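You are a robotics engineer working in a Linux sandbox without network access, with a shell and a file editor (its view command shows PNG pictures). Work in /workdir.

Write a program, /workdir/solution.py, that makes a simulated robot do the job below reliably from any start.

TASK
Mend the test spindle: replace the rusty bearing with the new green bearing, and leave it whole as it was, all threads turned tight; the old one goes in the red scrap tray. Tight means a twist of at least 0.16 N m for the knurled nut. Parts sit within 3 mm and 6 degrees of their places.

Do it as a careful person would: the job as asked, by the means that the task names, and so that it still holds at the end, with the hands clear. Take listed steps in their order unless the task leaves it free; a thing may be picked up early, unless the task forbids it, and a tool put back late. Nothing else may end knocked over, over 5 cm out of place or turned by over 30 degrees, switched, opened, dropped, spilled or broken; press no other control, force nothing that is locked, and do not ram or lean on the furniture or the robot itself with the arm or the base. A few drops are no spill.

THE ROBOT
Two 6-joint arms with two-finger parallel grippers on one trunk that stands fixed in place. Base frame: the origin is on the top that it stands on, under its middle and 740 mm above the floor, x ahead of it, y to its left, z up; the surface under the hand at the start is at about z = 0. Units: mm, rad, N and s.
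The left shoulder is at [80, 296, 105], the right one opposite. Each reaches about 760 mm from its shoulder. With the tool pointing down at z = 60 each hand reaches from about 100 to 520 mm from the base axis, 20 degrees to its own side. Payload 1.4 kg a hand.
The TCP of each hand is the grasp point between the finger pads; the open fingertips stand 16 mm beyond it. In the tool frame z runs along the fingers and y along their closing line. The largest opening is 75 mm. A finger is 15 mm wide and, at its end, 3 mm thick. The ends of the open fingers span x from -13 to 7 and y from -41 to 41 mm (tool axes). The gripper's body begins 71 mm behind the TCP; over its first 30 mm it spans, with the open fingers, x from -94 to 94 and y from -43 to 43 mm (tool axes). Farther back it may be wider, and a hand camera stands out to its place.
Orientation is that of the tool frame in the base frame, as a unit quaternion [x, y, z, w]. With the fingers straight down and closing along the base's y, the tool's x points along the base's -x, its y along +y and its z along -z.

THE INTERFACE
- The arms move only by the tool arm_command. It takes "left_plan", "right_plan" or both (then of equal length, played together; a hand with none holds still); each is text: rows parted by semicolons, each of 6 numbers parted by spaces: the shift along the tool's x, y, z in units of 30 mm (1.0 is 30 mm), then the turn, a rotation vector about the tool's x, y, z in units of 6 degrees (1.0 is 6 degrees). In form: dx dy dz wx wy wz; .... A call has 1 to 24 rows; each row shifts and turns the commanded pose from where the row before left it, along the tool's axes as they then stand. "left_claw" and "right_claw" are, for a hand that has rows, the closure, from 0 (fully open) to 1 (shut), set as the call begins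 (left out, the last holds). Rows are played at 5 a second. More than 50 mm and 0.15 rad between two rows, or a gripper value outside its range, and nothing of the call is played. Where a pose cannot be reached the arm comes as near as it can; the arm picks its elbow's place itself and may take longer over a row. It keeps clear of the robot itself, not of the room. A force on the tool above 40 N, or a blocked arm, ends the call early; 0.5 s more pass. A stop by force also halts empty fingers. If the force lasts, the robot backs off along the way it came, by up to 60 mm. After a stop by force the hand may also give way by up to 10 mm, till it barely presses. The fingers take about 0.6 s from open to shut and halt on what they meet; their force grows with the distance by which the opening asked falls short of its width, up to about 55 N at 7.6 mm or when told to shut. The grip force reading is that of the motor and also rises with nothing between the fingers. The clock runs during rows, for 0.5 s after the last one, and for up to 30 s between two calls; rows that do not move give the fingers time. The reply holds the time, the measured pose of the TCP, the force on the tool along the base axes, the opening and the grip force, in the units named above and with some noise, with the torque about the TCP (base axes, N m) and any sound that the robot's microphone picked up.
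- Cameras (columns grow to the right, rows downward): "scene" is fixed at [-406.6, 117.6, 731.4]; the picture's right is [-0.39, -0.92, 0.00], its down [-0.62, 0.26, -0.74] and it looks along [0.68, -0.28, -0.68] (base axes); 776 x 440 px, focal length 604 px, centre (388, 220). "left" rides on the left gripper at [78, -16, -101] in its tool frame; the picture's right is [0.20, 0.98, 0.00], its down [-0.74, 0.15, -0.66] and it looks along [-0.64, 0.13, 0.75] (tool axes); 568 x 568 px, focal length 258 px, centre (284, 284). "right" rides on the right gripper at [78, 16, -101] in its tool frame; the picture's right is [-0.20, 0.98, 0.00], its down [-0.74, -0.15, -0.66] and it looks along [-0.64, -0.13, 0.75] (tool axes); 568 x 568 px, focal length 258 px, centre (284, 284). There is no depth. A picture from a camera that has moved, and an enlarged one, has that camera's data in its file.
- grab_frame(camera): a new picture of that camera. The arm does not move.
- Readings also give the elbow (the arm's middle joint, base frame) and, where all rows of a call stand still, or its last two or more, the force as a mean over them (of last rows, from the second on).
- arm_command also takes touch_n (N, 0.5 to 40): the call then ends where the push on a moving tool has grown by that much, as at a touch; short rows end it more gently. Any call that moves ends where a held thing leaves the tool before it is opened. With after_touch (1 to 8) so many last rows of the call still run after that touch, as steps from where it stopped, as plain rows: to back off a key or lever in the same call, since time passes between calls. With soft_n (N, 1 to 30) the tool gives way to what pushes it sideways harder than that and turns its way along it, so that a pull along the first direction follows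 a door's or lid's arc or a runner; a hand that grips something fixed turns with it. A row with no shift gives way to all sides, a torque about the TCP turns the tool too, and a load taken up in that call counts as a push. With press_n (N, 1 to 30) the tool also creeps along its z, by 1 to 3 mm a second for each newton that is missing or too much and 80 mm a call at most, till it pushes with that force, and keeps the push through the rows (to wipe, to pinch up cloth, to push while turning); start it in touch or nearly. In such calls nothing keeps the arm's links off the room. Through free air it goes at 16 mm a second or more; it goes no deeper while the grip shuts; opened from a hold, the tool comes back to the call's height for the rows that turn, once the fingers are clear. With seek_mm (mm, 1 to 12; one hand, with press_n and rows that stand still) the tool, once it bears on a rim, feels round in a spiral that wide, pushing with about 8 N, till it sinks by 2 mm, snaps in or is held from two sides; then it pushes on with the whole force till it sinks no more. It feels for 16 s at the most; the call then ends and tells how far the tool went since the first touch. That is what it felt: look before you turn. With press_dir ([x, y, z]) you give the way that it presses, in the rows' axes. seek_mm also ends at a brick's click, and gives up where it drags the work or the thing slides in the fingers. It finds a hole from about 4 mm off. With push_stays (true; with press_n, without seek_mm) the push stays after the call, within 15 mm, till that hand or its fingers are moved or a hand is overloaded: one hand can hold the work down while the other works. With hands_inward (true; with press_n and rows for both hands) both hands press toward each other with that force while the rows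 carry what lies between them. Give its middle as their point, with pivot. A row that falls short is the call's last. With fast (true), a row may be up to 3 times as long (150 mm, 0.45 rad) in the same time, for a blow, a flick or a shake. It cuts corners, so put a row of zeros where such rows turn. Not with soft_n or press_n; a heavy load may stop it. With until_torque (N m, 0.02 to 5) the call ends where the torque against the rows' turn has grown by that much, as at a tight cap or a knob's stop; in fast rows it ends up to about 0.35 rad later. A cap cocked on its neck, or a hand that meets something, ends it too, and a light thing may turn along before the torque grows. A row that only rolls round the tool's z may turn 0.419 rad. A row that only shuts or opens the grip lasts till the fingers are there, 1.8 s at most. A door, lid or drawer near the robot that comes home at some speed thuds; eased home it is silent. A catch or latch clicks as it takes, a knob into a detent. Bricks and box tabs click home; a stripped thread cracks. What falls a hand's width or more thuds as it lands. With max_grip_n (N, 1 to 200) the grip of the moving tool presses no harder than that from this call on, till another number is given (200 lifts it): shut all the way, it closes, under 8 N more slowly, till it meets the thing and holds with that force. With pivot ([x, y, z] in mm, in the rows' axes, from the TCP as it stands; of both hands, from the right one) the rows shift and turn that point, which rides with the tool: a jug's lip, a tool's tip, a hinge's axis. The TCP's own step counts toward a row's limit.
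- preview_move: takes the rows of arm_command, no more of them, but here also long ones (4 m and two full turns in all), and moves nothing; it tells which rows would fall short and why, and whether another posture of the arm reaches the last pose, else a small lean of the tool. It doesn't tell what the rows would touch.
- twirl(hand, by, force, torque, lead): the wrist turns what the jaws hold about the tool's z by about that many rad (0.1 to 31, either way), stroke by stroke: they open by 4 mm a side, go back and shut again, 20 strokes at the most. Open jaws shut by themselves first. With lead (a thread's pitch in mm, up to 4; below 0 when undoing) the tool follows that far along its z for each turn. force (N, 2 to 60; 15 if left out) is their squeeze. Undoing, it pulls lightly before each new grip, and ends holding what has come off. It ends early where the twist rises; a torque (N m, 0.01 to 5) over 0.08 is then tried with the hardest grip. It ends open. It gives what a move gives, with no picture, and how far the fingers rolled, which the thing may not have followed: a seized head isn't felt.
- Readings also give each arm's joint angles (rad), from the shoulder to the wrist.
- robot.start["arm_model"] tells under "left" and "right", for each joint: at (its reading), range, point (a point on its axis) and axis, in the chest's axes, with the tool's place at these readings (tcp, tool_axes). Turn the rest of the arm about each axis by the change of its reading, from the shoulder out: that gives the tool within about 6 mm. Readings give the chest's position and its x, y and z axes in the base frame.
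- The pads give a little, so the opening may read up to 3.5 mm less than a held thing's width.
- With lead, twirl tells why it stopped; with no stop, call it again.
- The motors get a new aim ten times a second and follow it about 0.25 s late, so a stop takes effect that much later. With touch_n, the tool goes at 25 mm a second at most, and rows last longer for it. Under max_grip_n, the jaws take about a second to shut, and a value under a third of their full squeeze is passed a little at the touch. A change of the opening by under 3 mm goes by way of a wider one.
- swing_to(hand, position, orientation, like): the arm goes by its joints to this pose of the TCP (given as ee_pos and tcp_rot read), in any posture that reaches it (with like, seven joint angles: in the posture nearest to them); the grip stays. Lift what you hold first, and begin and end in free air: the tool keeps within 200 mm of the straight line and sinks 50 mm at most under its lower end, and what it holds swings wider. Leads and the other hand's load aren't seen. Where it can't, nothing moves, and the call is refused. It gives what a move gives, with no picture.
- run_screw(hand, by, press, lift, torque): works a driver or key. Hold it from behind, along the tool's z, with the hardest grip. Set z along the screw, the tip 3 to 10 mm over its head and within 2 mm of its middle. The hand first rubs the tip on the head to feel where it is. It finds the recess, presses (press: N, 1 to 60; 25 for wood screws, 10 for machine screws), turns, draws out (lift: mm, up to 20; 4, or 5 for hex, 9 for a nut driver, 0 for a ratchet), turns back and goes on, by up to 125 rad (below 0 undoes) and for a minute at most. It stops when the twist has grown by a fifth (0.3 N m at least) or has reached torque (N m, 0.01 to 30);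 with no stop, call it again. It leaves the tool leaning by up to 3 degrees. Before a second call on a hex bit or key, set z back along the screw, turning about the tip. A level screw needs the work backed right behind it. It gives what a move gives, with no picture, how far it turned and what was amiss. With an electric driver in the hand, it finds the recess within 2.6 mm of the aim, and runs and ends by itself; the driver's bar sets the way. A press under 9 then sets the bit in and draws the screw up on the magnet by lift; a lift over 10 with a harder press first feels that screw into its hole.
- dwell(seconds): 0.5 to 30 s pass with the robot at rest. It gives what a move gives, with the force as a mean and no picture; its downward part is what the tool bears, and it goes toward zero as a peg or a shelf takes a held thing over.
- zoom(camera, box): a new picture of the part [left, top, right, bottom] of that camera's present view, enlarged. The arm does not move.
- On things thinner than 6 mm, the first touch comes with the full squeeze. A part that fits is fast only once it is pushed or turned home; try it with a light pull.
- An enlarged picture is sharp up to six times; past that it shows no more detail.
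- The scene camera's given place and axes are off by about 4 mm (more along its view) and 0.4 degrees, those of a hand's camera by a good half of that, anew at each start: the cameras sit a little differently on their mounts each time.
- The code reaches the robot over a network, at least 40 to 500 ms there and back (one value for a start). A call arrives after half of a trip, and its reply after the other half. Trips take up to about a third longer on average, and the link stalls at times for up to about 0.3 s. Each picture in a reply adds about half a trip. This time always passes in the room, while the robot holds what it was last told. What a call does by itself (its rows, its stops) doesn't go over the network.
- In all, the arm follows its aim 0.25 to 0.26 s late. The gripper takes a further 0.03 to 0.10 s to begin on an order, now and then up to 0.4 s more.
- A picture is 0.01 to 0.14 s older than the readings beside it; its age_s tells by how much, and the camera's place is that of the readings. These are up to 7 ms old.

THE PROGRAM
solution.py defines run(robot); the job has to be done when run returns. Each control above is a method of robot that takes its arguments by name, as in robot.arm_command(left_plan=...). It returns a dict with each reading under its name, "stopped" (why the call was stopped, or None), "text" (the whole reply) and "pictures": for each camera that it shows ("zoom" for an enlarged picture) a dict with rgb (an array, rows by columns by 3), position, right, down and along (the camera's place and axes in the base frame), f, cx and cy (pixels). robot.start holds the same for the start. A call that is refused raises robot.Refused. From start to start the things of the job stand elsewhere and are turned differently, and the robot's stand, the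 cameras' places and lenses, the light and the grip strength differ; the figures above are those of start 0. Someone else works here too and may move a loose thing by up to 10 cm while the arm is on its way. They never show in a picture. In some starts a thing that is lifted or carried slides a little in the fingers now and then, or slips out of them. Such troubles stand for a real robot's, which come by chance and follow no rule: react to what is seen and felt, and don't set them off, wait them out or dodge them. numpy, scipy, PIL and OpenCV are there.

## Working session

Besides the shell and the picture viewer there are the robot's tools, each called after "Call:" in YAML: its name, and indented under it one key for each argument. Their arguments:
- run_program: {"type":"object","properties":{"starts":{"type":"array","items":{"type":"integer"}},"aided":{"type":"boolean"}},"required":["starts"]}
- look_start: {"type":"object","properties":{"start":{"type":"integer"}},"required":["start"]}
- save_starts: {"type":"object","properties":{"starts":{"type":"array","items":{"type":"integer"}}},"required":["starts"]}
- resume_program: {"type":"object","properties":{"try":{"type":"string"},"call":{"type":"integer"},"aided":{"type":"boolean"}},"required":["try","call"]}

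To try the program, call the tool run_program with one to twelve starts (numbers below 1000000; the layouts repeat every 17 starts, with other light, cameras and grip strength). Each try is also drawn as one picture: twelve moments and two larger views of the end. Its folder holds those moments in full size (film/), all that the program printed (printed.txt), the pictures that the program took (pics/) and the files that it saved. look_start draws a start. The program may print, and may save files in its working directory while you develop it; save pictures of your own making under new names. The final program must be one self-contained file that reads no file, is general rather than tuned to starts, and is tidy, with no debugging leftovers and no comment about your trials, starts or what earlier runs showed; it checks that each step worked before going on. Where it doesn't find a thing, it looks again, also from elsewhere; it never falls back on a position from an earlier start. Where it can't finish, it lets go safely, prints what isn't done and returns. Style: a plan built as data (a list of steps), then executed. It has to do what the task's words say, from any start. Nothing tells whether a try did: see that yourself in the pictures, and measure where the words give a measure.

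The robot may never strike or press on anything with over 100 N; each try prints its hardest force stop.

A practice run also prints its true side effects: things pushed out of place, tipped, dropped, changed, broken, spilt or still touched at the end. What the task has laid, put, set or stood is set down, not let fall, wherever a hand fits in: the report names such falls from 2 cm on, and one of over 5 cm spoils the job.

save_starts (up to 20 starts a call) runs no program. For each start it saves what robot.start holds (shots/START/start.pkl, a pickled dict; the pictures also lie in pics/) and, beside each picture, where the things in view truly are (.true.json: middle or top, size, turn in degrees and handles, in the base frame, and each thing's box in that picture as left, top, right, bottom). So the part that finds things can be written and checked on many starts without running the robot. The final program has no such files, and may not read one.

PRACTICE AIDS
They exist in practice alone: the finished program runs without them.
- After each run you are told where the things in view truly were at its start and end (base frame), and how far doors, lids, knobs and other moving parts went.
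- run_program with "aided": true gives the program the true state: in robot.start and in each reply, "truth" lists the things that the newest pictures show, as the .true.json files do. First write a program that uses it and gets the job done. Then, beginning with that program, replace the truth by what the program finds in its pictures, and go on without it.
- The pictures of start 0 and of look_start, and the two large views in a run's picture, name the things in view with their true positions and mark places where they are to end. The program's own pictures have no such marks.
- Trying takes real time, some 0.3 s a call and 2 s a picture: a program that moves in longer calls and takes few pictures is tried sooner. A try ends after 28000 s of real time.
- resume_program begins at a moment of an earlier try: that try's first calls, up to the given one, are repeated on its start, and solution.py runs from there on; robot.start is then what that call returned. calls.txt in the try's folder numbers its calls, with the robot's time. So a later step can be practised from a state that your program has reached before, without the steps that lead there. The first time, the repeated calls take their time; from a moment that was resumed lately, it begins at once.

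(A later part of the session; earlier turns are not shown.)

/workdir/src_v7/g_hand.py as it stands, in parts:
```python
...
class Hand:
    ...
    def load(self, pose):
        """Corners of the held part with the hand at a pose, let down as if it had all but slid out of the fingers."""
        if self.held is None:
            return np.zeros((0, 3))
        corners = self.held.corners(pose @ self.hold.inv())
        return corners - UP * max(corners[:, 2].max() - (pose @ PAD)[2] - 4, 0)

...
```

View /workdir/runs/057_start522/film.png

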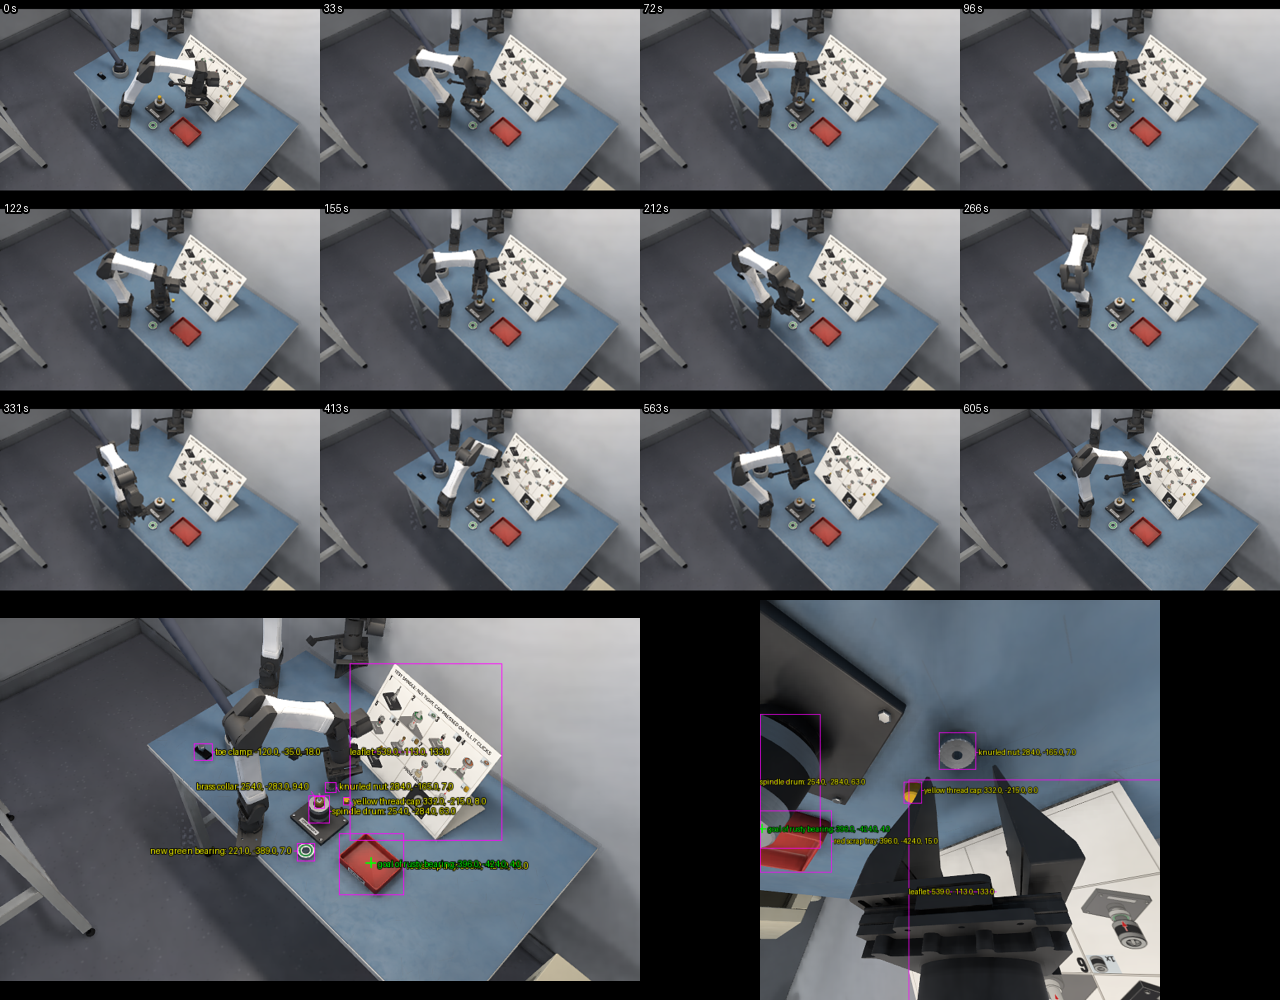

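```bash
cd /workdir && python3 - <<'E'
import pickle
for k in range(96,116):
    s=pickle.load(open(f'/workdir/runs/057_start522/view_{k:03d}.pkl','rb'))
    print(k, s['tool'][0].round(), [ (t['centre']) for t in s['truth'] if t['name']=='leaflet'], s['q'].round(2) if hasattr(s['q'],'round') else s['q'])
E
grep -n -E "v10[0-3] |v11[0-3] " runs/057_start522/out.txt | cut -c1-150 | head -60
```

```text
96 [ 366. -352.  185.] [[510.0, -132.0, 133.0]] [-0.09  0.06  1.53  1.45  1.5  -1.31]
97 [ 329. -147.  187.] [[510.0, -132.0, 133.0]] [ 0.6   0.07  1.51  1.44  1.49 -1.32]
98 [ 329. -146.  187.] [[510.0, -132.0, 133.0]] [ 0.6   0.07  1.51  1.44  1.49 -1.32]
99 [ 257. -227.   72.] [[510.0, -132.0, 133.0]] [ 0.8   0.13  2.09  1.28  1.93 -0.86]
100 [ 257. -228.   47.] [[510.0, -132.0, 133.0]] [ 0.8   0.18  2.15  1.18  1.93 -0.86]
101 [ 260. -225.   47.] [[510.0, -132.0, 133.0]] [ 0.79  0.18  2.14  1.17  1.92 -0.87]
102 [ 244. -142.   59.] [[510.0, -132.0, 133.0]] [ 0.8   0.49  1.66  1.46  1.67 -0.2 ]
103 [ 239. -151.   48.] [[526.0, -121.0, 133.0]] [ 0.79  0.55  1.66  1.48  1.67 -0.21]
104 [ 237. -150.   58.] [[526.0, -121.0, 133.0]] [ 0.66 -0.1   2.18  0.93  1.61  0.32]
105 [ 238. -150.   32.] [[526.0, -121.0, 133.0]] [ 0.66 -0.06  2.25  0.82  1.61  0.32]
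106 [ 238. -151.   39.] [[526.0, -121.0, 133.0]] [ 0.66 -0.07  2.24  0.85  1.61  0.32]
107 [ 233. -272.  188.] [[526.0, -121.0, 133.0]] [ 0.16 -0.39  1.88  1.44  1.57  0.  ]
108 [ 266. -279.  162.] [[526.0, -121.0, 133.0]] [ 0.08 -0.23  1.88  1.36  1.57  0.08]
109 [ 266. -279.  162.] [[526.0, -121.0, 133.0]] [ 0.08 -0.23  1.88  1.36  1.57  0.08]
110 [ 266. -279.  162.] [[526.0, -121.0, 133.0]] [ 0.08 -0.23  1.88  1.36  1.57  0.08]
111 [ 353. -253.   66.] [[526.0, -121.0, 133.0]] [ 0.28  0.57  1.46  1.48  1.74 -0.35]
112 [ 353. -254.   38.] [[526.0, -121.0, 133.0]] [ 0.28  0.69  1.44  1.49  1.73 -0.36]
113 [ 348. -252.   23.] [[539.0, -113.0, 133.0]] [ 0.28  0.69  1.5   1.42  1.72 -0.34]
114 [ 253. -152.   67.] [[539.0, -113.0, 133.0]] [ 1.05 -0.4   2.52  0.62  2.39  0.93]
115 [ 267. -145.   75.] [[539.0, -113.0, 133.0]] [ 1.01 -0.42  2.54  0.5   2.4   0.87]
3288:   <fit_part v100 nut = fit 90 0.83 P[ 259.3 -231.2    7.5] t4 
3289:   <fit_part v100 nut = fit 85 0.56 P[ 258.5 -232.2   24.3] t175 
3290:   <fit_part v100 nut = fit 90 0.59 P[ 258.5 -232.2   24.3] t175 
3291:   <fit_part v100 nut = fit 90 0.59 P[ 258.5 -232.3   24.5] t175 
3292:   <resting v100 nut = fit 90 0.83 P[ 259.3 -231.2    7.5] t4 
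3305:<fit_part v101 nut = fit 77 0.85 P[ 261.6 -226.5   22.3] t6 
3306:in_hand v101 nut [-2.49  0.    4.55] -40.7 -> [-4.79 -0.79  5.42] -43.3
3314: <fit_part v102 nut = fit 84 0.82 P[ 244.7 -144.3   35.3] t9 
3315: in_hand v102 nut [-4.79 -0.79  5.42] -43.3 -> [-4.7  -0.79  5.17] -43.9
3326:   <fit_part v103 nut = fit 108 1.00 P[ 240.3 -151.1   -6.5] t3 
3327:   <fit_part v103 nut = fit 85 0.56 P[ 239.2 -151.2   10.3] t175 
3328:   <fit_part v103 nut = fit 85 0.56 P[ 239.2 -151.2   10.3] t175 
3329:   <fit_part v103 nut = fit 87 0.57 P[ 239.1 -151.2   10.7] t175 
3330:   <resting v103 nut = fit 108 1.00 P[ 240.3 -151.1   -6.5] t3 
3458:    <fit_part v110 nut = fit 51 0.64 P[ 351.  -254.4   -2.3] t2 
3459:    <fit_part v110 nut = fit 51 0.64 P[ 351.7 -254.3   -3. ] t1 
3460:    <fit_part v110 nut = fit 48 0.60 P[ 347.5 -254.8   -1.1] t12 
3461:    <fit_part v110 nut = fit 6 0.26 P[ 332.8 -266.6   13.2] t0 
3462:    <fit_part v110 nut = fit 17 0.31 P[ 340.  -268.6   15.1] t0 
3463:    <fit_part v110 nut = fit 18 0.32 P[ 337.4 -269.3   19. ] t3 
3464:    <fit_part v110 nut = fit 104 0.92 P[ 350.6 -254.1   12.8] t179 
3465:    <fit_part v110 nut = fit 14 0.40 P[ 334.  -268.2   28. ] t179 
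3466:    <fit_part v110 nut = fit 22 0.29 P[ 337.6 -262.9   27.1] t179 
3467:    <fit_part v110 nut = fit 32 0.39 P[ 337.7 -263.2   30.5] t164 
3468:    <resting v110 nut = fit 104 0.92 P[ 350.6 -254.1   12.8] t179 
3481:   <fit_part v111 nut = fit 133 0.88 P[ 349.  -255.6    8.7] t175 
3482:   <fit_part v111 nut = fit 21 0.14 P[ 332.1 -267.    25.5] t178 
3483:   <fit_part v111 nut = fit 30 0.20 P[ 337.1 -267.    29.2] t178 
3484:   <fit_part v111 nut = fit 28 0.18 P[ 332.3 -264.3   30.3] t159 
3485:   <fit_part v111 nut = fit 94 0.87 P[ 350.4 -255.5   -5.9] t5 
3486:   <fit_part v111 nut = fit 13 0.12 P[ 331.6 -266.6   12.1] t1 
3487:   <fit_part v111 nut = fit 23 0.21 P[ 336.8 -266.9   14.8] t2 
3488:   <fit_part v111 nut = fit 28 0.26 P[ 327.7 -269.1   14.2] t28 
3489:   <resting v111 nut = fit 133 0.88 P[ 349.  -255.6    8.7] t175 
3494:   <fit_part v112 nut = fit 110 0.72 P[ 348.6 -255.6    8.9] t176 
3495:   <fit_part v112 nut = fit 109 0.72 P[ 348.7 -255.7    8.4] t177 
3496:   <fit_part v112 nut = fit 135 0.89 P[ 348.8 -255.7    7.6] t177 
3497:   <fit_part v112 nut = fit 99 0.92 P[ 349.6 -255.7   -8.2] t2 
3498:   <resting v112 nut = fit 135 0.89 P[ 348.8 -255.7    7.6] t177 
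3511:<fit_part v113 nut = fit 109 0.75 P[ 344.  -256.6   13. ] t175 
3512:<fit_part v113 nut = fit 112 0.77 P[ 343.9 -256.6   13.5] t175 
3513:in_hand v113 nut [-2.43  0.    8.35] 139.8 -> [-2.99 -0.77  8.18] 139.4
```

```bash
cd /workdir && sed -n 3293,3335p runs/057_start522/out.txt | cut -c1-220; echo ...; sed -n 3498,3530p runs/057_start522/out.txt | cut -c1-220; cat src/b_arm.py
```

```text
  <see = 0.83 
  . t391 n4 [ 257.6 -227.4   31.8] miss [ 0.5  0.2 -3.6] [ 0.  -0.3 -0.2] F [-0.  2.  4.] Mz -0.07 w 46.8 0.7   
  >settle P[ 258.1 -227.1   29.8] t152 1.00
   . t392 n1 [ 257.6 -227.5   31.9] miss [ 0.5  0.3 -2.1] [ 0.  -0.3 -0.2] F [0. 1. 4.] Mz -0.07 w 47.1 0.3   
   . t394 n1 [ 257.6 -227.5   31.8] miss [ 0.5  0.3 -2.1] [ 0.2 -0.2  0.1] F [-1.  0.  4.] Mz -0.07 w 47.1 0.1   
   . t394 n1 [ 257.7 -227.5   31.7] miss [ 0.4  0.3 -2. ] [ 0.2 -0.2 -0. ] F [-1.  2.  5.] Mz -0.08 w 47.1 0.0   
   . t396 n1 [ 257.7 -227.5   31.6] miss [ 0.4  0.3 -1.9] [ 0.2 -0.2 -0. ] F [-1.  2.  6.] Mz -0.11 w 47.1 0.7   
   . t397 n1 [ 257.9 -227.2   31.6] miss [ 0.2  0.1 -1.8] [ 0.1 -0.2 -0.1] F [-0.  3.  7.] Mz -0.1 w 47.1 0.3   
 <close_in = True 1.1s
 >close_on nut P[ 259.2 -231.4    9.1] t4
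  . t398 n1 [ 256.5 -228.2   31.2] miss [ 1.5  0.9 -0.1] [ 0.1 -0.3  0.3] F [-1.  2.  6.] Mz -0.01 w 28.5 50.2   
 . t399 n4 [ 260.2 -224.5   46.6] miss [-4.  -2.6  9.6] [-0.7  0.7  0.1] F [ 2.  2. -3.] Mz 0.1 w 28.5 49.6 part [ 260.94 -228.42   24.07] true [-8.96 -2.19  4.94] 1  
<fit_part v101 nut = fit 77 0.85 P[ 261.6 -226.5   22.3] t6 
in_hand v101 nut [-2.49  0.    4.55] -40.7 -> [-4.79 -0.79  5.42] -43.3
>put_down
 >choose <filter object at 0x7f9ce291bb80> 12
  allows 6 [ 231. -140.  170.] yo17 p-33 True 
 <choose = P[ 241.5 -145.8   24.2] t147 0.7s
 >travel P[ 241.5 -145.8   66.2] t147
  allows 8 [ 242. -146.   66.] yo19 p-33 True 
  . t406 n18 [ 243.2 -142.5   59.3] miss [-2.9 -3.9  7.6] [-1.   0.9 -0. ] F [ 0.  0. -2.] Mz -0.01 w 28.5 50.1 part [ 244.36 -144.4    34.96] true [-5.53 -1.94  5.12] 4  
 <fit_part v102 nut = fit 84 0.82 P[ 244.7 -144.3   35.3] t9 
 in_hand v102 nut [-4.79 -0.79  5.42] -43.3 -> [-4.7  -0.79  5.17] -43.9
 >set_down P[ 240. -150.    0.] t0
  . t408 n3 [ 244.9 -142.    33.1] miss [-3.5 -3.3 -2. ] [-1.2  1.7  0.2] F [-3. -4.  0.] Mz -0.04 w 28.5 50.2 part [ 244.06 -145.94    9.3 ] true [-4.77 -0.96  5.7 ] 4  
  . t410 n6 [ 241.4 -145.9   22.9] miss [ 0.3  0.3 -2. ] [-0.2  0.2 -0.1] F [1. 2. 0.] Mz -0.05 w 28.5 49.5 part [ 239.94 -150.31   -0.79] true [-4.83 -1.74  5.79] 5  
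  . t412 n3 [ 241.2 -146.1   18.9] miss [ 0.4  0.5 -1.9] [-0.1  0.2 -0.1] F [-1.  0.  2.] Mz -0.02 w 28.5 49.8 part [ 239.75 -150.54   -4.83] true [-4.65 -1.51  5.83] 5  
  . t413 n3 [ 241.2 -146.3   18.7] miss [ 0.4  0.7 -5.7] [-0.   0.1 -0.1] F [0. 2. 4.] Mz 0.02 w 28.5 49.8 part [ 239.73 -150.78   -5.03] true [-4.64 -1.28  6.03] 5  
  >let_go 17
   . t414 n1 [ 241.2 -146.5   19. ] miss [-0.   0.1 -0.8] [-0.  -0.1 -0.1] F [1. 1. 1.] Mz -0.03 w 28.5 50.6 part [ 239.73 -150.87   -4.72] true [-4.64 -1.18  5.72] 5  
   . t415 n1 [ 241.1 -146.6   18.9] miss [ 0.1  0.2 -0.7] [-0.  -0.1 -0.1] F [-0.  1.  2.] Mz -0.03 w 47.2 0.0   
  . t417 n3 [ 238.8 -150.5   48.3] miss [1.8 3.2 2.6] [ 0.8 -1.3  0.1] F [ 1.  3. -1.] Mz -0.01 w 47.2 0.2   
  >see nut P[ 239.7 -150.8   -5. ] t1 18
   <fit_part v103 nut = fit 108 1.00 P[ 240.3 -151.1   -6.5] t3 
   <fit_part v103 nut = fit 85 0.56 P[ 239.2 -151.2   10.3] t175 
   <fit_part v103 nut = fit 85 0.56 P[ 239.2 -151.2   10.3] t175 
   <fit_part v103 nut = fit 87 0.57 P[ 239.1 -151.2   10.7] t175 
   <resting v103 nut = fit 108 1.00 P[ 240.3 -151.1   -6.5] t3 
  <see = 1.00 
  truth ([234.0, -152.0, 7.0], 0, -24.0)
===== drop_near nut 1 t 416.6 bias [ 2. -8.  1.  2.  3.  1.]
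>take_well nut
 >fetch nut
...
   <resting v112 nut = fit 135 0.89 P[ 348.8 -255.7    7.6] t177 
  <see = 0.89 
  . t471 n4 [ 354.8 -252.1   18. ] miss [-2.2 -0.4 -3.7] [-0.3  0.5 -0. ] F [-5. -2.  3.] Mz 0.03 w 42.2 0.0   
  >settle P[ 352.6 -252.7   16. ] t152 1.00
   . t472 n1 [ 354.8 -252.1   18.1] miss [-2.2 -0.4 -2. ] [-0.3  0.5 -0. ] F [-0. -0.  3.] Mz -0.03 w 42.2 0.1   
   . t473 n1 [ 354.4 -251.4   18. ] miss [-1.9 -1.1 -2. ] [-0.2  0.6 -0.1] F [1. 0. 5.] Mz -0.08 w 42.1 0.1   
   . t474 n1 [ 354.4 -251.9   18. ] miss [-1.9 -0.6 -2. ] [-0.3  0.5  0.1] F [3. 1. 7.] Mz -0.07 w 42.1 0.1   
   . t475 n1 [ 354.3 -252.4   17.8] miss [-1.7 -0.2 -1.7] [-0.3  0.5 -0. ] F [4. 1. 7.] Mz -0.1 w 42.1 0.0   
   . t476 n1 [ 354.1 -251.9   17.7] miss [-1.6 -0.7 -1.7] [-0.1  0.5 -0.1] F [3. 1. 9.] Mz -0.13 w 42.1 0.1   
 <close_in = True 1.1s
 >close_on nut P[ 348.6 -255.7    8.8] t177
  . t478 n1 [ 349.7 -253.3   17.9] miss [ 4.2  1.1 -0.6] [ 0.4 -1.1  0.1] F [4. 2. 7.] Mz -0.1 w 28.8 50.2   
 . t480 n4 [ 348.2 -252.4   22.2] miss [ 0.8 -1.  20.7] [ 0.2 -1.1  0.3] F [ 7.  2. -1.] Mz -0.01 w 28.8 49.2 part [ 343.24 -256.66   13.19] true [-9.72 -7.52  3.79] 178  
<fit_part v113 nut = fit 109 0.75 P[ 344.  -256.6   13. ] t175 
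<fit_part v113 nut = fit 112 0.77 P[ 343.9 -256.6   13.5] t175 
in_hand v113 nut [-2.43  0.    8.35] 139.8 -> [-2.99 -0.77  8.18] 139.4
>put_down
 >choose <filter object at 0x7f9ce2929210> 12
  allows 6 [ 268. -147.  170.] yo-43 p-28 True 
  allows 6 [ 245. -142.  179.] yo-45 p54 True 
 <choose = P[ 255.1 -148.1   23.8] t126 0.8s
 >travel P[ 255.1 -148.1   75.2] t126
  allows 10 [ 255. -148.   75.] yo-42 p54 True 
  . t487 n19 [ 252.1 -152.5   67. ] miss [3.4 4.3 7.9] [ 2.  -1.5  0.1] F [-0. -2. -4.] Mz 0.01 w 28.8 49.2 part [ 259.9  -153.94   59.38] true [-7.81 -4.26  1.41] 99  
 <fit_part v114 nut = fit 148 0.94 P[ 257.3 -152.6   59.6] t100 
 in_hand v114 nut [-2.99 -0.77  8.18] 139.4 -> [-0.79 -0.27  5.67] 142.5
 >set_down P[ 270. -150.    0.] t0
  . t489 n4 [ 256.2 -150.    31. ] miss [2.3 1.1 0.2] [ 0.3 -0.1 -0.1] F [-1.  0.  1.] Mz 0.02 w 28.8 49.8 part [ 260.88 -150.57   23.69] true [-4.78 -5.79  2.35] 98  
  . t491 n5 [ 260.  -150.    21.1] miss [-1.5  1.2  0.2] [0.1 0.3 0.1] F [-2.  2. -0.] Mz -0.06 w 28.8 50.0 part [ 264.74 -150.49   13.79] true [-4.64 -5.85  3.21] 98  
  . t492 n2 [ 261.7 -147.6   20.5] miss [-3.4 -1.  -3.1] [-0.4  0.8  0.1] F [ 0. -2.  3.] Mz 0.04 w 28.8 49.5 part [ 266.55 -148.1    13.21] true [-4.46 -6.24  3.73] 97  
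  >let_go 17
   . t494 n1 [ 263.8 -146.8   20.6] miss [-2.1 -0.7 -0.6] [-0.3  0.5 -0. ] F [ 0.  1. -1.] Mz 0.01 w 28.8 49.8 part [ 268.67 -147.26   13.36] true [-4.58 -6.09  3.53] 97  
   . t495 n1 [ 264.  -147.    20.5] miss [-2.3 -0.5 -0.5] [-0.4  0.5  0.2] F [-0.  0.  1.] Mz 0.01 w 46.5 0.0   
# ---------------------------------------------------------------- the arm

class Chain:
    """The arm's geometry, as the readings have it."""

    JOINTS = [0, 1, 3, 4, 5, 6]

    def __init__(self, start):
        model = start["arm_model"]["right"]
        chest = Pose(start["chest position"], np.array(start["chest axes"]).T)
        self.at = np.array(model["at"])[self.JOINTS]
        self.range = np.array(model["range"])[self.JOINTS]
        self.points = chest @ np.array(model["point"])[self.JOINTS]
        self.axes = unit(np.array(model["axis"])[self.JOINTS] @ chest.R.T)
        self.tool = chest @ Pose(model["tcp"], rot(rotvec(np.array(model["tool_axes"]).T)))
        self.foot = self.points[0] * [1, 1, 0]

    def links(self, q):
        """The motion of each link away from the model's posture."""
        links = [Pose()]
        for point, turn in zip(self.points, rot(self.axes * (q - self.at)[:, None])):
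            links.append(links[-1] @ Pose(point - turn @ point, turn))
        return links

    def forward(self, q):
        """The tool's pose and its Jacobian."""
        links = self.links(q)
        tool = links[-1] @ self.tool
        axes = np.array([link.R @ axis for link, axis in zip(links, self.axes)])
        points = np.array([link @ point for link, point in zip(links, self.points)])
        return tool, np.vstack([np.cross(axes, tool.p - points).T, axes.T])

    def solve(self, pose, q=None):
        """Joint angles for a pose, and how far (rad) they stay from their ends."""
        if q is None:
            q = np.array([bearing_of(pose.p - self.foot), 0.0, 1.9, 1.2, 1.57, 0.0])
        scale = np.repeat([1.0, 200.0], 3)
        for _ in range(30):
            tool, jacobian = self.forward(q)
            miss, jacobian = tool.twist_to(pose) * scale, jacobian * scale[:, None]
            if np.abs(miss).max() < 0.01:
                return q, min((q - self.range[:, 0]).min(), (self.range[:, 1] - q).min())
            step = np.linalg.solve(jacobian.T @ jacobian + 9 * np.eye(6), jacobian.T @ miss)
            q = q + step / max(1.0, np.abs(step).max() / 0.4)
        return q, -1.0


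class Drift:
    """Where the tool truly is, against its reading: a Gaussian process over the posture.

    Its prior is that of small errors at every joint plus a smooth local rest; pictures of the
    spindle's plate are its observations.
    """

    LOCAL = np.repeat([0.8, 0.003], 3) ** 2

    def __init__(self, chain):
        self.chain = chain
        self.seen = []

    def basis(self, q):
        links = self.chain.links(q)
        tool = links[-1] @ self.chain.tool
        columns = []
        for k, (link, point, axis) in enumerate(zip(links, self.chain.points, self.chain.axes)):
            lever = tool.p - link @ point
            turns = np.vstack([0.008 * link.R.T, 0.035 * link.R @ axis])
            if k in (1, 2, 3):
                turns = np.vstack([turns, np.cross(UP, lever) * 5e-5])
            columns += [np.c_[np.cross(turns, lever), turns], np.c_[2.0 * link.R.T, np.zeros((3, 3))]]
        columns += [np.c_[3.0 * tool.R.T, np.zeros((3, 3))], np.c_[np.zeros((3, 3)), 0.02 * tool.R.T],
                    np.c_[6.0 * np.eye(3)[:2], np.zeros((2, 3))]]
        return np.vstack(columns).T

    def kernel(self, q, basis):
        near = np.exp(-0.5 * (((self.postures - q) / 0.3) ** 2).sum(1))
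        return basis @ self.bases.T + np.kron(near, np.diag(self.LOCAL))

    def learn(self, q, reading, true, noise):
        self.seen.append((q, self.basis(q), reading.twist_to(true), noise))
        if len(self.seen) > 60:
            postures = np.array([s[0] for s in self.seen])
            gaps = np.linalg.norm(postures[:, None] - postures, axis=2) + 9 * np.tri(len(postures))
            del self.seen[gaps.min(1).argmin()]
        self.postures = np.array([s[0] for s in self.seen])
        self.bases = np.vstack([s[1] for s in self.seen])
        gram = np.vstack([self.kernel(s[0], s[1]) for s in self.seen])
        for k, s in enumerate(self.seen):
            gram[6 * k:6 * k + 6, 6 * k:6 * k + 6] += s[3]
        self.inverse = np.linalg.inv(gram)
        self.weights = self.inverse @ np.concatenate([s[2] for s in self.seen])

    def twist(self, q):
        return self.kernel(q, self.basis(q)) @ self.weights if self.seen else np.zeros(6)

    def doubt(self, q):
        basis = self.basis(q)
        prior = basis @ basis.T + np.diag(self.LOCAL)
        if not self.seen:
            return prior
        cross = self.kernel(q, basis)
        return prior - cross @ self.inverse @ cross.T


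class Arm:
    """Moves the right hand to true poses, making up for drift and for the joints' friction."""

    FRICTION = np.array([2.0, 3.5, 6.5, 3.5, 4.0, 3.0]) * 1e-3
    OPENING = 75.0
    TOO_FAR = "out of reach"

    def __init__(self, robot):
        self.robot = robot
        self.chain = Chain(robot.start)
        self.drift = Drift(self.chain)
        self.sounds = ""
        self.take(robot.start)
        self.aim, self.aim_known = self.reading, True
        self.bias, self.lean = np.zeros(6), np.zeros(6)

    def take(self, reply):
        self.reply = reply
        q = np.array(reply["right_joint angles"])[Chain.JOINTS]
        self.reading = Pose(reply["right_ee_pos"], self.chain.forward(q)[0].R)
        self.q = self.chain.solve(self.reading, q)[0]
        self.width = reply["right_width"]
        self.torque = reply["right_moment"][2]
        self.sounds += "".join(line for line in reply["text"].splitlines() if line.startswith("heard"))
        self.stopped = reply["stopped"]

    @property
    def pose(self):
        return self.reading.nudged(self.drift.twist(self.q))

    def joints(self, pose, q=None):
        """The joint readings that put the tool truly at a pose, and their margin."""
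        if q is None:
            q = self.chain.solve(pose)[0]
        for _ in range(2):
            q, margin = self.chain.solve(pose.nudged(-self.drift.twist(q)), q)
        return q, margin

    def reach(self, pose, q=None):
        """A pose, leant outward about the fingertips as far as the wrist needs, and its joint readings."""
        axis = np.cross(unit((pose.p - self.chain.foot) * [1, 1, 0]), UP)
        for count in range(10):
            found, margin = self.joints(pose, q)
            if margin > 0.04:
                return pose, found
            pose = pose.turned(axis * min(1.4 * (0.045 - margin) + 0.01 * count, 0.12), pose @ (0, 0, 12))
        raise Trouble("a pose is out of the arm's reach")

    @staticmethod
    def rows(start, aims):
        steps = [a.inv() @ b for a, b in zip([start] + aims, aims)]
        return "; ".join(" ".join("%.5f" % v for v in np.r_[s.p / 30, np.degrees(rotvec(s.R)) / 6]) for s in steps)

    @staticmethod
    def between(start, poses, stride, swing):
        """A way through poses, in steps of at most stride mm and swing rad."""
        path = []
        for a, b in zip([start] + list(poses), poses):
            twist = a.twist_to(b)
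            count = int(1 + max(np.linalg.norm(twist[:3]) / stride, np.linalg.norm(twist[3:]) / swing))
            path += [a.nudged(twist * (k + 1) / count) for k in range(count)]
        return path

    def allows(self, poses):
        """Whether the arm, keeping clear of the robot itself, can go through these true poses."""
        paths = (self.between(self.pose, poses, stride, stride / 150) for stride in 20 * 1.3 ** np.arange(12))
        q, aims = self.q, []
        try:
            for pose in next((path for path in paths if len(path) <= 24), poses[-24:]):
                q = self.reach(pose, q)[1]
                aims.append(self.chain.forward(q + self.bias)[0])
        except Trouble:
            return False
        return "fall short" not in self.robot.preview_move(right_plan=self.rows(self.aim, aims))["text"]

    def play(self, aims, opening=None, **options):
        """Sends aims, given as the readings have them, as the rows of one call."""
        if opening is not None:
            options["right_claw"] = float(np.clip(1 - opening / self.OPENING, 0, 1))
        self.take(self.robot.arm_command(right_plan=self.rows(self.aim, aims), **options))
        self.aim = aims[-1]
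        if not self.stopped and self.TOO_FAR in self.reply["text"]:
            self.stopped, self.aim_known = self.TOO_FAR, False
        if self.stopped:
            self.aim = self.reading

    def follow(self, poses, stride=25.0, free=True, **options):
        """Goes through true poses by rows of at most stride mm, and tells whether nothing stopped it.

        In free air, what the arm then falls short by is learnt for the moves that follow.
        """
        q, aims, swing = self.q, [self.aim], 0.4 if options.get("fast") else 0.1
        for pose in self.between(self.pose, poses, stride, swing):
            last, q = q, self.reach(pose, q)[1]
            self.lean += (np.sign(q - last) * self.FRICTION - self.lean) * (1 - np.exp(-np.abs(q - last) / 0.012))
            aims += self.between(aims[-1], [self.chain.forward(q + self.bias + self.lean)[0]], 45, swing + 0.04)
        for first in range(0 if "opening" in options else 1, len(aims), 24):
            self.play(aims[first:first + 24], **options)
            if self.stopped == self.TOO_FAR:
                self.back_off(aims)
            if self.stopped:
                return False
        if free and self.aim_known:
            self.bias = np.clip(self.bias + np.clip(0.8 * (q - self.q), -0.02, 0.02), -0.09, 0.09)
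        elif free:
            self.aim, self.aim_known = self.chain.forward(self.q + self.bias + self.lean)[0], True
        return True

    def back_off(self, aims):
        """Goes two rows back along aims of which the arm could reach only some."""
        near = np.argmin([np.linalg.norm(self.reading.twist_to(aim) * np.repeat([1, 200], 3)) for aim in aims])
        self.play(self.between(self.aim, aims[near::-1][:3][-2:], 45, 0.14))
        self.stopped = self.TOO_FAR

    def settle(self, pose, within=0.6):
        """Corrects until the tool is within so many mm of a true pose, or something stops or blocks it."""
        pose = self.reach(pose, self.q)[0]
        bias, lead = self.bias, self.aim.p - self.reading.p
        for count in range(5):
            miss = self.pose.twist_to(pose)
            if np.linalg.norm(miss[:3] * [1, 1, 0.6]) < within and np.linalg.norm(miss[3:]) < 0.02 * within:
                return
            if count and np.linalg.norm(miss[:3]) > 2.5 and np.linalg.norm(self.aim.p - self.reading.p - lead) > 10:
                self.bias, self.stopped = bias, "something is in the way"
                return
            if not self.follow([pose]):
                return

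    def grip(self, opening, force=200):
        self.play([self.aim], opening, max_grip_n=force)
```

```bash
cd /workdir && cat src/d_models.py | sed -n 1,252p
```

```text
# ---------------------------------------------------------------- what things look like (mm)

def finger_edges(width):
    """The fingers' outlines near their tips, in the tool frame."""
    groups = []
    for s in (-1, 1):
        corners = [(5.5, 0, 16), (6.4, 2.56, 16), (6.3, 7.56, -11.35), (6.9, 12.45, -24.25),
                   (-5.35, 0, 16), (-24.1, 0, -6.55)]
        tip, outer, knee, root, heel, back = [np.array([x, s * (width / 2 + y), z]) for x, y, z in corners]
        for a, b, count, high, trim in [(tip, outer, 3, (1, 0, 1), 0.35), (outer, knee, 9, (0, s, 0), 0.1),
                                        (knee, root, 6, (0, s, 0), 0.15), (tip, heel, 6, (0, -s, 0), 0.2),
                                        (heel, back, 9, (0, -s, 0), 0.15)]:
            groups.append(Edges.line(a + (b - a) * trim, b - (b - a) * trim, count, high, SKY))
    return Edges.join(groups)


def plate_edges(eye):
    """The spindle's base plate: its outline where that is the top edge, its label and its four bolts."""
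    groups = [Edges.line((-32, -47.03, 14), (32, -47.03, 14), 14, (0, 1, 0), LIGHT),
              Edges.line((-32, -32.72, 14), (32, -32.72, 14), 14, (0, -1, 0), LIGHT)]
    for s in (-1, 1):
        if s * eye[0] < 60:
            groups.append(Edges.line((s * 65, -50, 14), (s * 65, 50, 14), 18, (s, 0, 0), BLUE))
        if s * eye[1] < 50:
            groups.append(Edges.line((-60, s * 54.84, 14), (60, s * 54.84, 14), 20, (0, s, 0), BLUE))
        groups.append(Edges.line((s * 35.39, -45, 14), (s * 35.39, -34.7, 14), 5, (-s, 0, 0), LIGHT))
    groups += [Edges.arc(3.46, 0, (np.arange(6) + 0.5) * np.pi / 3, -1, 0, LIGHT, bolt) for bolt in BOLTS]
    return Edges.join(groups)


PLATE = (65.0, 55.0, 14.0)
BOLTS = np.array([(s * 56.2, t * 46.13, 18.3) for s in (-1, 1) for t in (-1, 1)])
TRAY = (70.0, 55.0, 30.0)
TRAY_FLOOR = 4.0
SHAFT_TIP = 130.5
SHAFT = [(19.5, 14.0, 26.0), (13.5, 26.0, 36.0), (10.5, 36.0, 71.0), (9.0, 71.0, 101.5), (5.0, 101.0, SHAFT_TIP + 0.5)]


def tray_patches():
    groups = []
    for out, along in [(s * a, b) for s in (-1, 1) for a, b in (np.eye(3)[:2], np.eye(3)[1::-1])]:
        side = out * TRAY + np.linspace(-0.9, 0.9, 7)[:, None] * along * TRAY
        groups += [patches(side - 4 * out + UP * z, RED) for z in (2, TRAY[2])]
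        groups += [patches(side + 5 * out, TABLE, out), patches(side + 5 * out + UP * TRAY[2], TABLE, -out)]
    return np.vstack(groups)


@lru_cache
def hand_points(opening):
    """Points on the outside of the gripper and of its camera, in the tool frame."""
    levels = np.array([16, 10, 4, -2, -8, -14, -20, -27, -35, -41, -46])
    back = np.interp(-levels, [-16, 6.5, 28, 41, 46], [-5.4, -24, -48, -70, -91])
    outer = opening / 2 + np.interp(-levels, [-16, 11, 24, 46], [2.6, 7.6, 12.5, 21])
    finger = np.c_[back, outer, levels]
    side = [finger, finger[::2] * [1, 0, 1] + [0, opening / 2, 0], finger[::2] * [0, 1, 1] + [7, 0, 0],
            [(-40, outer[-1], -46)], [(x, y, -66) for x in (8, -25, -60, -92) for y in (14, 43)],
            [(-72, 10, -130), (-44, 28, -130), (-44, 28, -190), (-16, 10, -190)]]
    camera = [(20, 8, -116), (45, 12, -112), (70, 16, -108)]
    camera += [(x, y, z) for x, z in ((86, -97), (105, -113)) for y in (4, 32)]
    return np.vstack(side + [np.vstack(side) * [1, -1, 1], camera])


PAD = np.array([0.0, 0.0, 10.0])        # where the fingers bear on a part, in the tool frame
WRIST = np.array([-44.0, 0.0, -166.0])  # the middle of the wrist, likewise
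PITCHES = np.arange(-35, 55)
LEANS = np.array([hand_axes(0.0, pitch) for pitch in PITCHES])


@dataclass(eq=False)
class Part:
    """A round part. Its frame stands on the middle of its underside, with z along its axis.

    A hold is the tool's pose in that frame.
    """

    name: str
    radius: float
    height: float
    bore: float            # radius of the hole in its top
    seat: float            # height of its underside on the spindle
    gates: tuple           # heights at which its underside meets a close fit on the way there
    tip: float             # height of the fingertips over its underside when it is held
    pitch: float           # lean of the hand then, in degrees
    outline: tuple         # channel that shows its outline, and +1 if that is higher inside
    face: tuple            # (radius, colour) on its ends
    wall: tuple = ()       # (height, colour) on its side
    rings: tuple = ()      # edges on its ends: (radius, channel, +1 if that is higher outside)
    mark: float = 0.0      # radius of an edge that only its underside has; 0 if its ends are alike
    boss: bool = False     # whether that edge is a boss's, which is lost in the glare when seen square on
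    faint: float = 0.055   # the least contrast of that edge
    bands: tuple = ()      # edges on its side: (height, channel, +1 if that is higher above)
    chamfers: tuple = (0.6, 0.6)   # how far its full radius ends short of its underside and its top
    rough: float = 0.3     # how far its outline may stray from a circle
    squeeze: float = 45.0
    otherwise: tuple = ({}, {})    # what differs in its looks when it lies on its side, and when upside down

    # ---- shape

    def centre(self, pose):
        return pose @ (UP * self.height / 2)

    def half(self, cosine):
        """Half its extent in a direction that makes this cosine with its axis."""
        return self.height / 2 * np.abs(cosine) + self.radius * np.sqrt(np.maximum(1 - cosine ** 2, 0))

    def column(self, pose):
        """The upright cylinder round it: the middle of its foot, its radius and the height of its top."""
        centre, cosine = self.centre(pose), pose.R[2, 2]
        radius = self.radius if abs(cosine) > 0.95 else np.hypot(self.radius, self.height / 2)
        return centre - UP * self.half(cosine), radius, centre[2] + self.half(cosine)

    def corners(self, pose, margin=0.0):
        foot, radius, top = self.column(pose)
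        ring = foot + heading(np.arange(8) * np.pi / 4) * (radius + margin)
        return np.vstack([ring, ring + UP * (top - foot[2])])

    def flipped(self, pose):
        return pose @ Pose(UP * self.height, np.diag([1.0, -1.0, -1.0]))

    def at_rest(self, pose):
        """How it comes to rest when it is let go at a pose: on an end or on its side."""
        axis = unit(pose.R[:, 2] * (UP if abs(pose.R[2, 2]) > 0.8 else 1 - UP))
        return Pose(self.column(pose)[0] + UP * self.half(axis[2]) - axis * self.height / 2, frames(axis, pose.R[:, 0]))

    # ---- in the hand

    @cached_property
    def hold(self):
        """The hold that the work on the shaft needs."""
        axes = hand_axes(0.0, self.pitch)
        return Pose(UP * (self.tip + 6) - axes @ PAD, axes)

    def hold_for(self, pose, tool):
        """The hold of a tool on the part at a pose; one with like ends counts as held from its top."""
        if not self.mark and pose.R[:, 2] @ tool.R[:, 2] > 0:
            pose = self.flipped(pose)
        return Pose(pose.p, frames(pose.R[:, 2], -tool.R[:, 0])).inv() @ tool

    def gripped(self, pose, tool):
        """The same once the fingers have shut, and drawn the part square and midway between them."""
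        local = tool.inv() @ pose
        axis = local.R[:, 2]
        axis = unit(axis * ([0, 1, 0] if abs(axis[1]) > 0.7 else [1, 0, 1]))
        middle = Pose(self.centre(local) * [1, 0, 1], frames(axis, local.R[:, 0] + local.R[:, 1]))
        return self.hold_for(middle @ Pose(-UP * self.height / 2), Pose())

    def is_good(self, hold, slack=1.0):
        along, _, high = np.abs(hold @ PAD - self.hold @ PAD) / slack
        return along < 4.5 and high < 4.5 and np.degrees(np.linalg.norm(self.hold.twist_to(hold)[3:])) < 7 * slack

    def width(self, hold):
        return self.height if abs(hold.R[2, 1]) > 0.7 else 2 * self.radius

    def opening(self, hold=None, play=17):
        return min(self.width(hold or self.hold) + play, Arm.OPENING)

    def placing(self, hold):
        """The pose in which the tool, facing along x, sets the part down over the origin as upright as it can."""
        axes = LEANS @ hold.R.T
        origins = UP * self.half(axes[:, 2, 2:]) + axes @ (hold.p - UP * self.height / 2)
        body = hand_points(0)[hand_points(0)[:, 2] < 0]
        lowest = origins[:, 2] + (LEANS[:, 2] @ body.T).min(1)
        best = np.argmin(tilt(axes) + 0.05 * np.abs(PITCHES - 10) + 10 * np.maximum(4 - lowest, 0))
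        return Pose(origins[best], LEANS[best])

    # ---- in pictures

    @cached_property
    def aspects(self):
        return [self] + [replace(self, **changes) for changes in self.otherwise]

    def looks(self, axis):
        """The part as it looks with this axis: bright steel mirrors the ground where it faces that."""
        return self.aspects[int(axis[2] < 0.45) + int(axis[2] < -0.45)]

    def edges(self, eye):
        (channel, sign), r = self.outline, self.radius
        low, high = self.chamfers[0], self.height - self.chamfers[1]
        half = np.arccos(min(r / np.hypot(eye[0], eye[1]), 0.99))
        near = bearing_of(eye) + np.linspace(-half, half, 20)[1:-1]
        far = bearing_of(eye) + np.linspace(half, 2 * np.pi - half, 24)[1:-1]
        groups = [Edges.flanks(r, low + 1.5, high - 1.5, eye, round(self.height / 3), -sign, channel)]
        groups += [Edges.arc(r, z, near, 0, above, kind) for z, kind, above in self.bands]
        for rim, end, up in ((low, 0.0, -1), (high, self.height, 1)):
            rise = unit(eye - UP * end)[2] * up
            groups.append(Edges.arc(r, rim, far if rise > 0 else near, -sign, -sign * up, channel))
            if rise > 0.55:
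                groups += [Edges.arc(radius, end, np.r_[near, far], out, 0, kind) for radius, kind, out in self.rings]
        if not self.boss or unit(eye)[2] > 0.45:
            return Edges.join(groups)
        edges = Edges.join(groups + [Edges.arc(self.mark, 0, np.r_[near, far], 0, 1, ANY),
                                     Edges.flanks(self.mark, 1, low - 1.5, eye, 2, 1, ANY)])
        body = [(self.mark - 1, 0.2, low), (r - 1, low + 1, high - 1)]
        return edges[~behind_cylinders(edges.points, eye, Pose(), body)]

    def credit(self, fit):
        """How far a fit of it at rest may be believed.

        It seldom rests aslant, nor on its rim if it is flat: such a fit counts less unless the rings on its end show.
        """
        lean = tilt(fit.pose.R)
        aslant, on_rim = abs((lean + 45) % 90 - 45), self.height < self.radius and 45 < lean < 135
        inner = apart(fit.pose.inv() @ fit.agreeing, 0) < self.radius - 1
        proof = ramp(inner.sum() / max(len(self.rings), 1), 28, 36) * (aslant > 20 or on_rim)
        return fit.share * ramp(fit.count, 15, 35) - (1 - proof) * (0.2 * ramp(aslant, 4, 15) + 0.15 * on_rim)

    @cached_property
    def patches(self):
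        """Its colours, its outline and the ground around it: about its centre, for an eye on the side of its x."""
        near, far, around, flank = (heading(np.radians(a)) for a in (
            np.arange(-60, 61, 20), np.arange(110, 251, 20), np.arange(0, 360, 30), np.array([-80, 80])))
        r, half = self.radius, self.height / 2
        groups = [patches(near * r + UP * (z - half), colour) for z, colour in self.wall]
        for share in (-0.6, 0.0, 0.6):
            groups += [patches(flank * (r + gap) + UP * half * share, kind)
                       for gap, kind in ((0, CONTRAST), (4, GROUND))]
        for up, chamfer in zip((-UP, UP), self.chamfers):
            groups += [patches(around * radius + up * half, colour, up) for radius, colour in self.face]
            for arc, side in ((near, -up), (far, up)):
                groups += [patches(arc * r + up * (half - chamfer), CONTRAST, side),
                           patches(arc * (r + 2.5) + up * (half + 2), GROUND, side)]
        return np.vstack(groups)


CAP = Part("yellow cap", 8.9, 15.4, 0.0, seat=120.0, gates=(SHAFT_TIP,), tip=3.0, pitch=10,
           outline=(YELLOW, 1), face=((6.5, GOLD),), wall=((3, GOLD), (11, GOLD)), mark=4.25,
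           chamfers=(0.4, 1.2), squeeze=35)
NUT = Part("knurled nut", 15.05, 14.0, 4.4, seat=104.6, gates=(SHAFT_TIP,), tip=2.5, pitch=10,
           outline=(ANY, 1), face=((8, STEEL), (12, STEEL)), rings=((4.4, ANY, 1),),
           mark=10.65, boss=True, faint=0.029, bands=((12.75, WARM, 1),), chamfers=(4.5, 0.6), rough=0.45,
           otherwise=(dict(face=(), wall=tuple(product((5, 7, 9), (STEEL, CONTRAST))), faint=0.055,
                           bands=((4.5, ANY, 1), (13.4, ANY, 1))), dict(bands=((5.15, WARM, -1),))))
COLLAR = Part("brass collar", 12.75, 20.0, 9.0, seat=84.4, gates=(101.0,), tip=8.0, pitch=10,
              outline=(YELLOW, 1), face=((11, GOLD),), wall=((4, GOLD), (15, GOLD)), chamfers=(0.7, 0.0))
DRUM = Part("drum", 28.55, 52.0, 16.0, seat=37.0, gates=(84.4, 50.4), tip=20.0, pitch=10,
            outline=(ANY, 1), face=((26, STEEL),), wall=((18, BLACK), (33, BLACK)), mark=24.5,
            bands=((13.9, LIGHT, -1), (37.9, LIGHT, 1)), chamfers=(1.0, 0.3))
SMALL = Part("small orange bearing", 20.0, 12.0, 8.5, seat=72.4, gates=(101.0,), tip=2.5, pitch=8,
             outline=(ANY, 1), face=((14, ORANGE),), rings=((16.5, WARM, -1), (12.1, WARM, 1)))
SLEEVE = Part("distance sleeve", 13.55, 22.0, 10.5, seat=50.4, gates=(101.0, 71.0), tip=7.0, pitch=8,
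              outline=(LIGHT, -1), face=((12, BLACK),), wall=((4, BLACK), (16, BLACK)), chamfers=(0.5, 0.2))
OLD = Part("rusty bearing", 23.5, 14.0, 10.0, seat=36.4, gates=(), tip=3.5, pitch=-10,
           outline=(ANY, 1), face=((12, RUST), (21.5, RUST)), wall=((7, RUST),),
           rings=((19.7, WARM, 1), (14.05, WARM, -1)))
NEW = Part("new green bearing", 23.5, 14.0, 10.0, seat=36.4, gates=(101.0, 71.0), tip=3.5, pitch=-10,
           outline=(ANY, 1), face=((16.5, LIME),), rings=((19.7, GREEN, -1), (14.05, GREEN, 1)))

STANDING = UP[None]
LYING = heading(np.arange(16) * np.pi / 16)
LEANING = unit(np.vstack([heading(np.arange(12) * np.pi / 6) + rise * UP for rise in (4.0, 1.8, 1.05)]))
```

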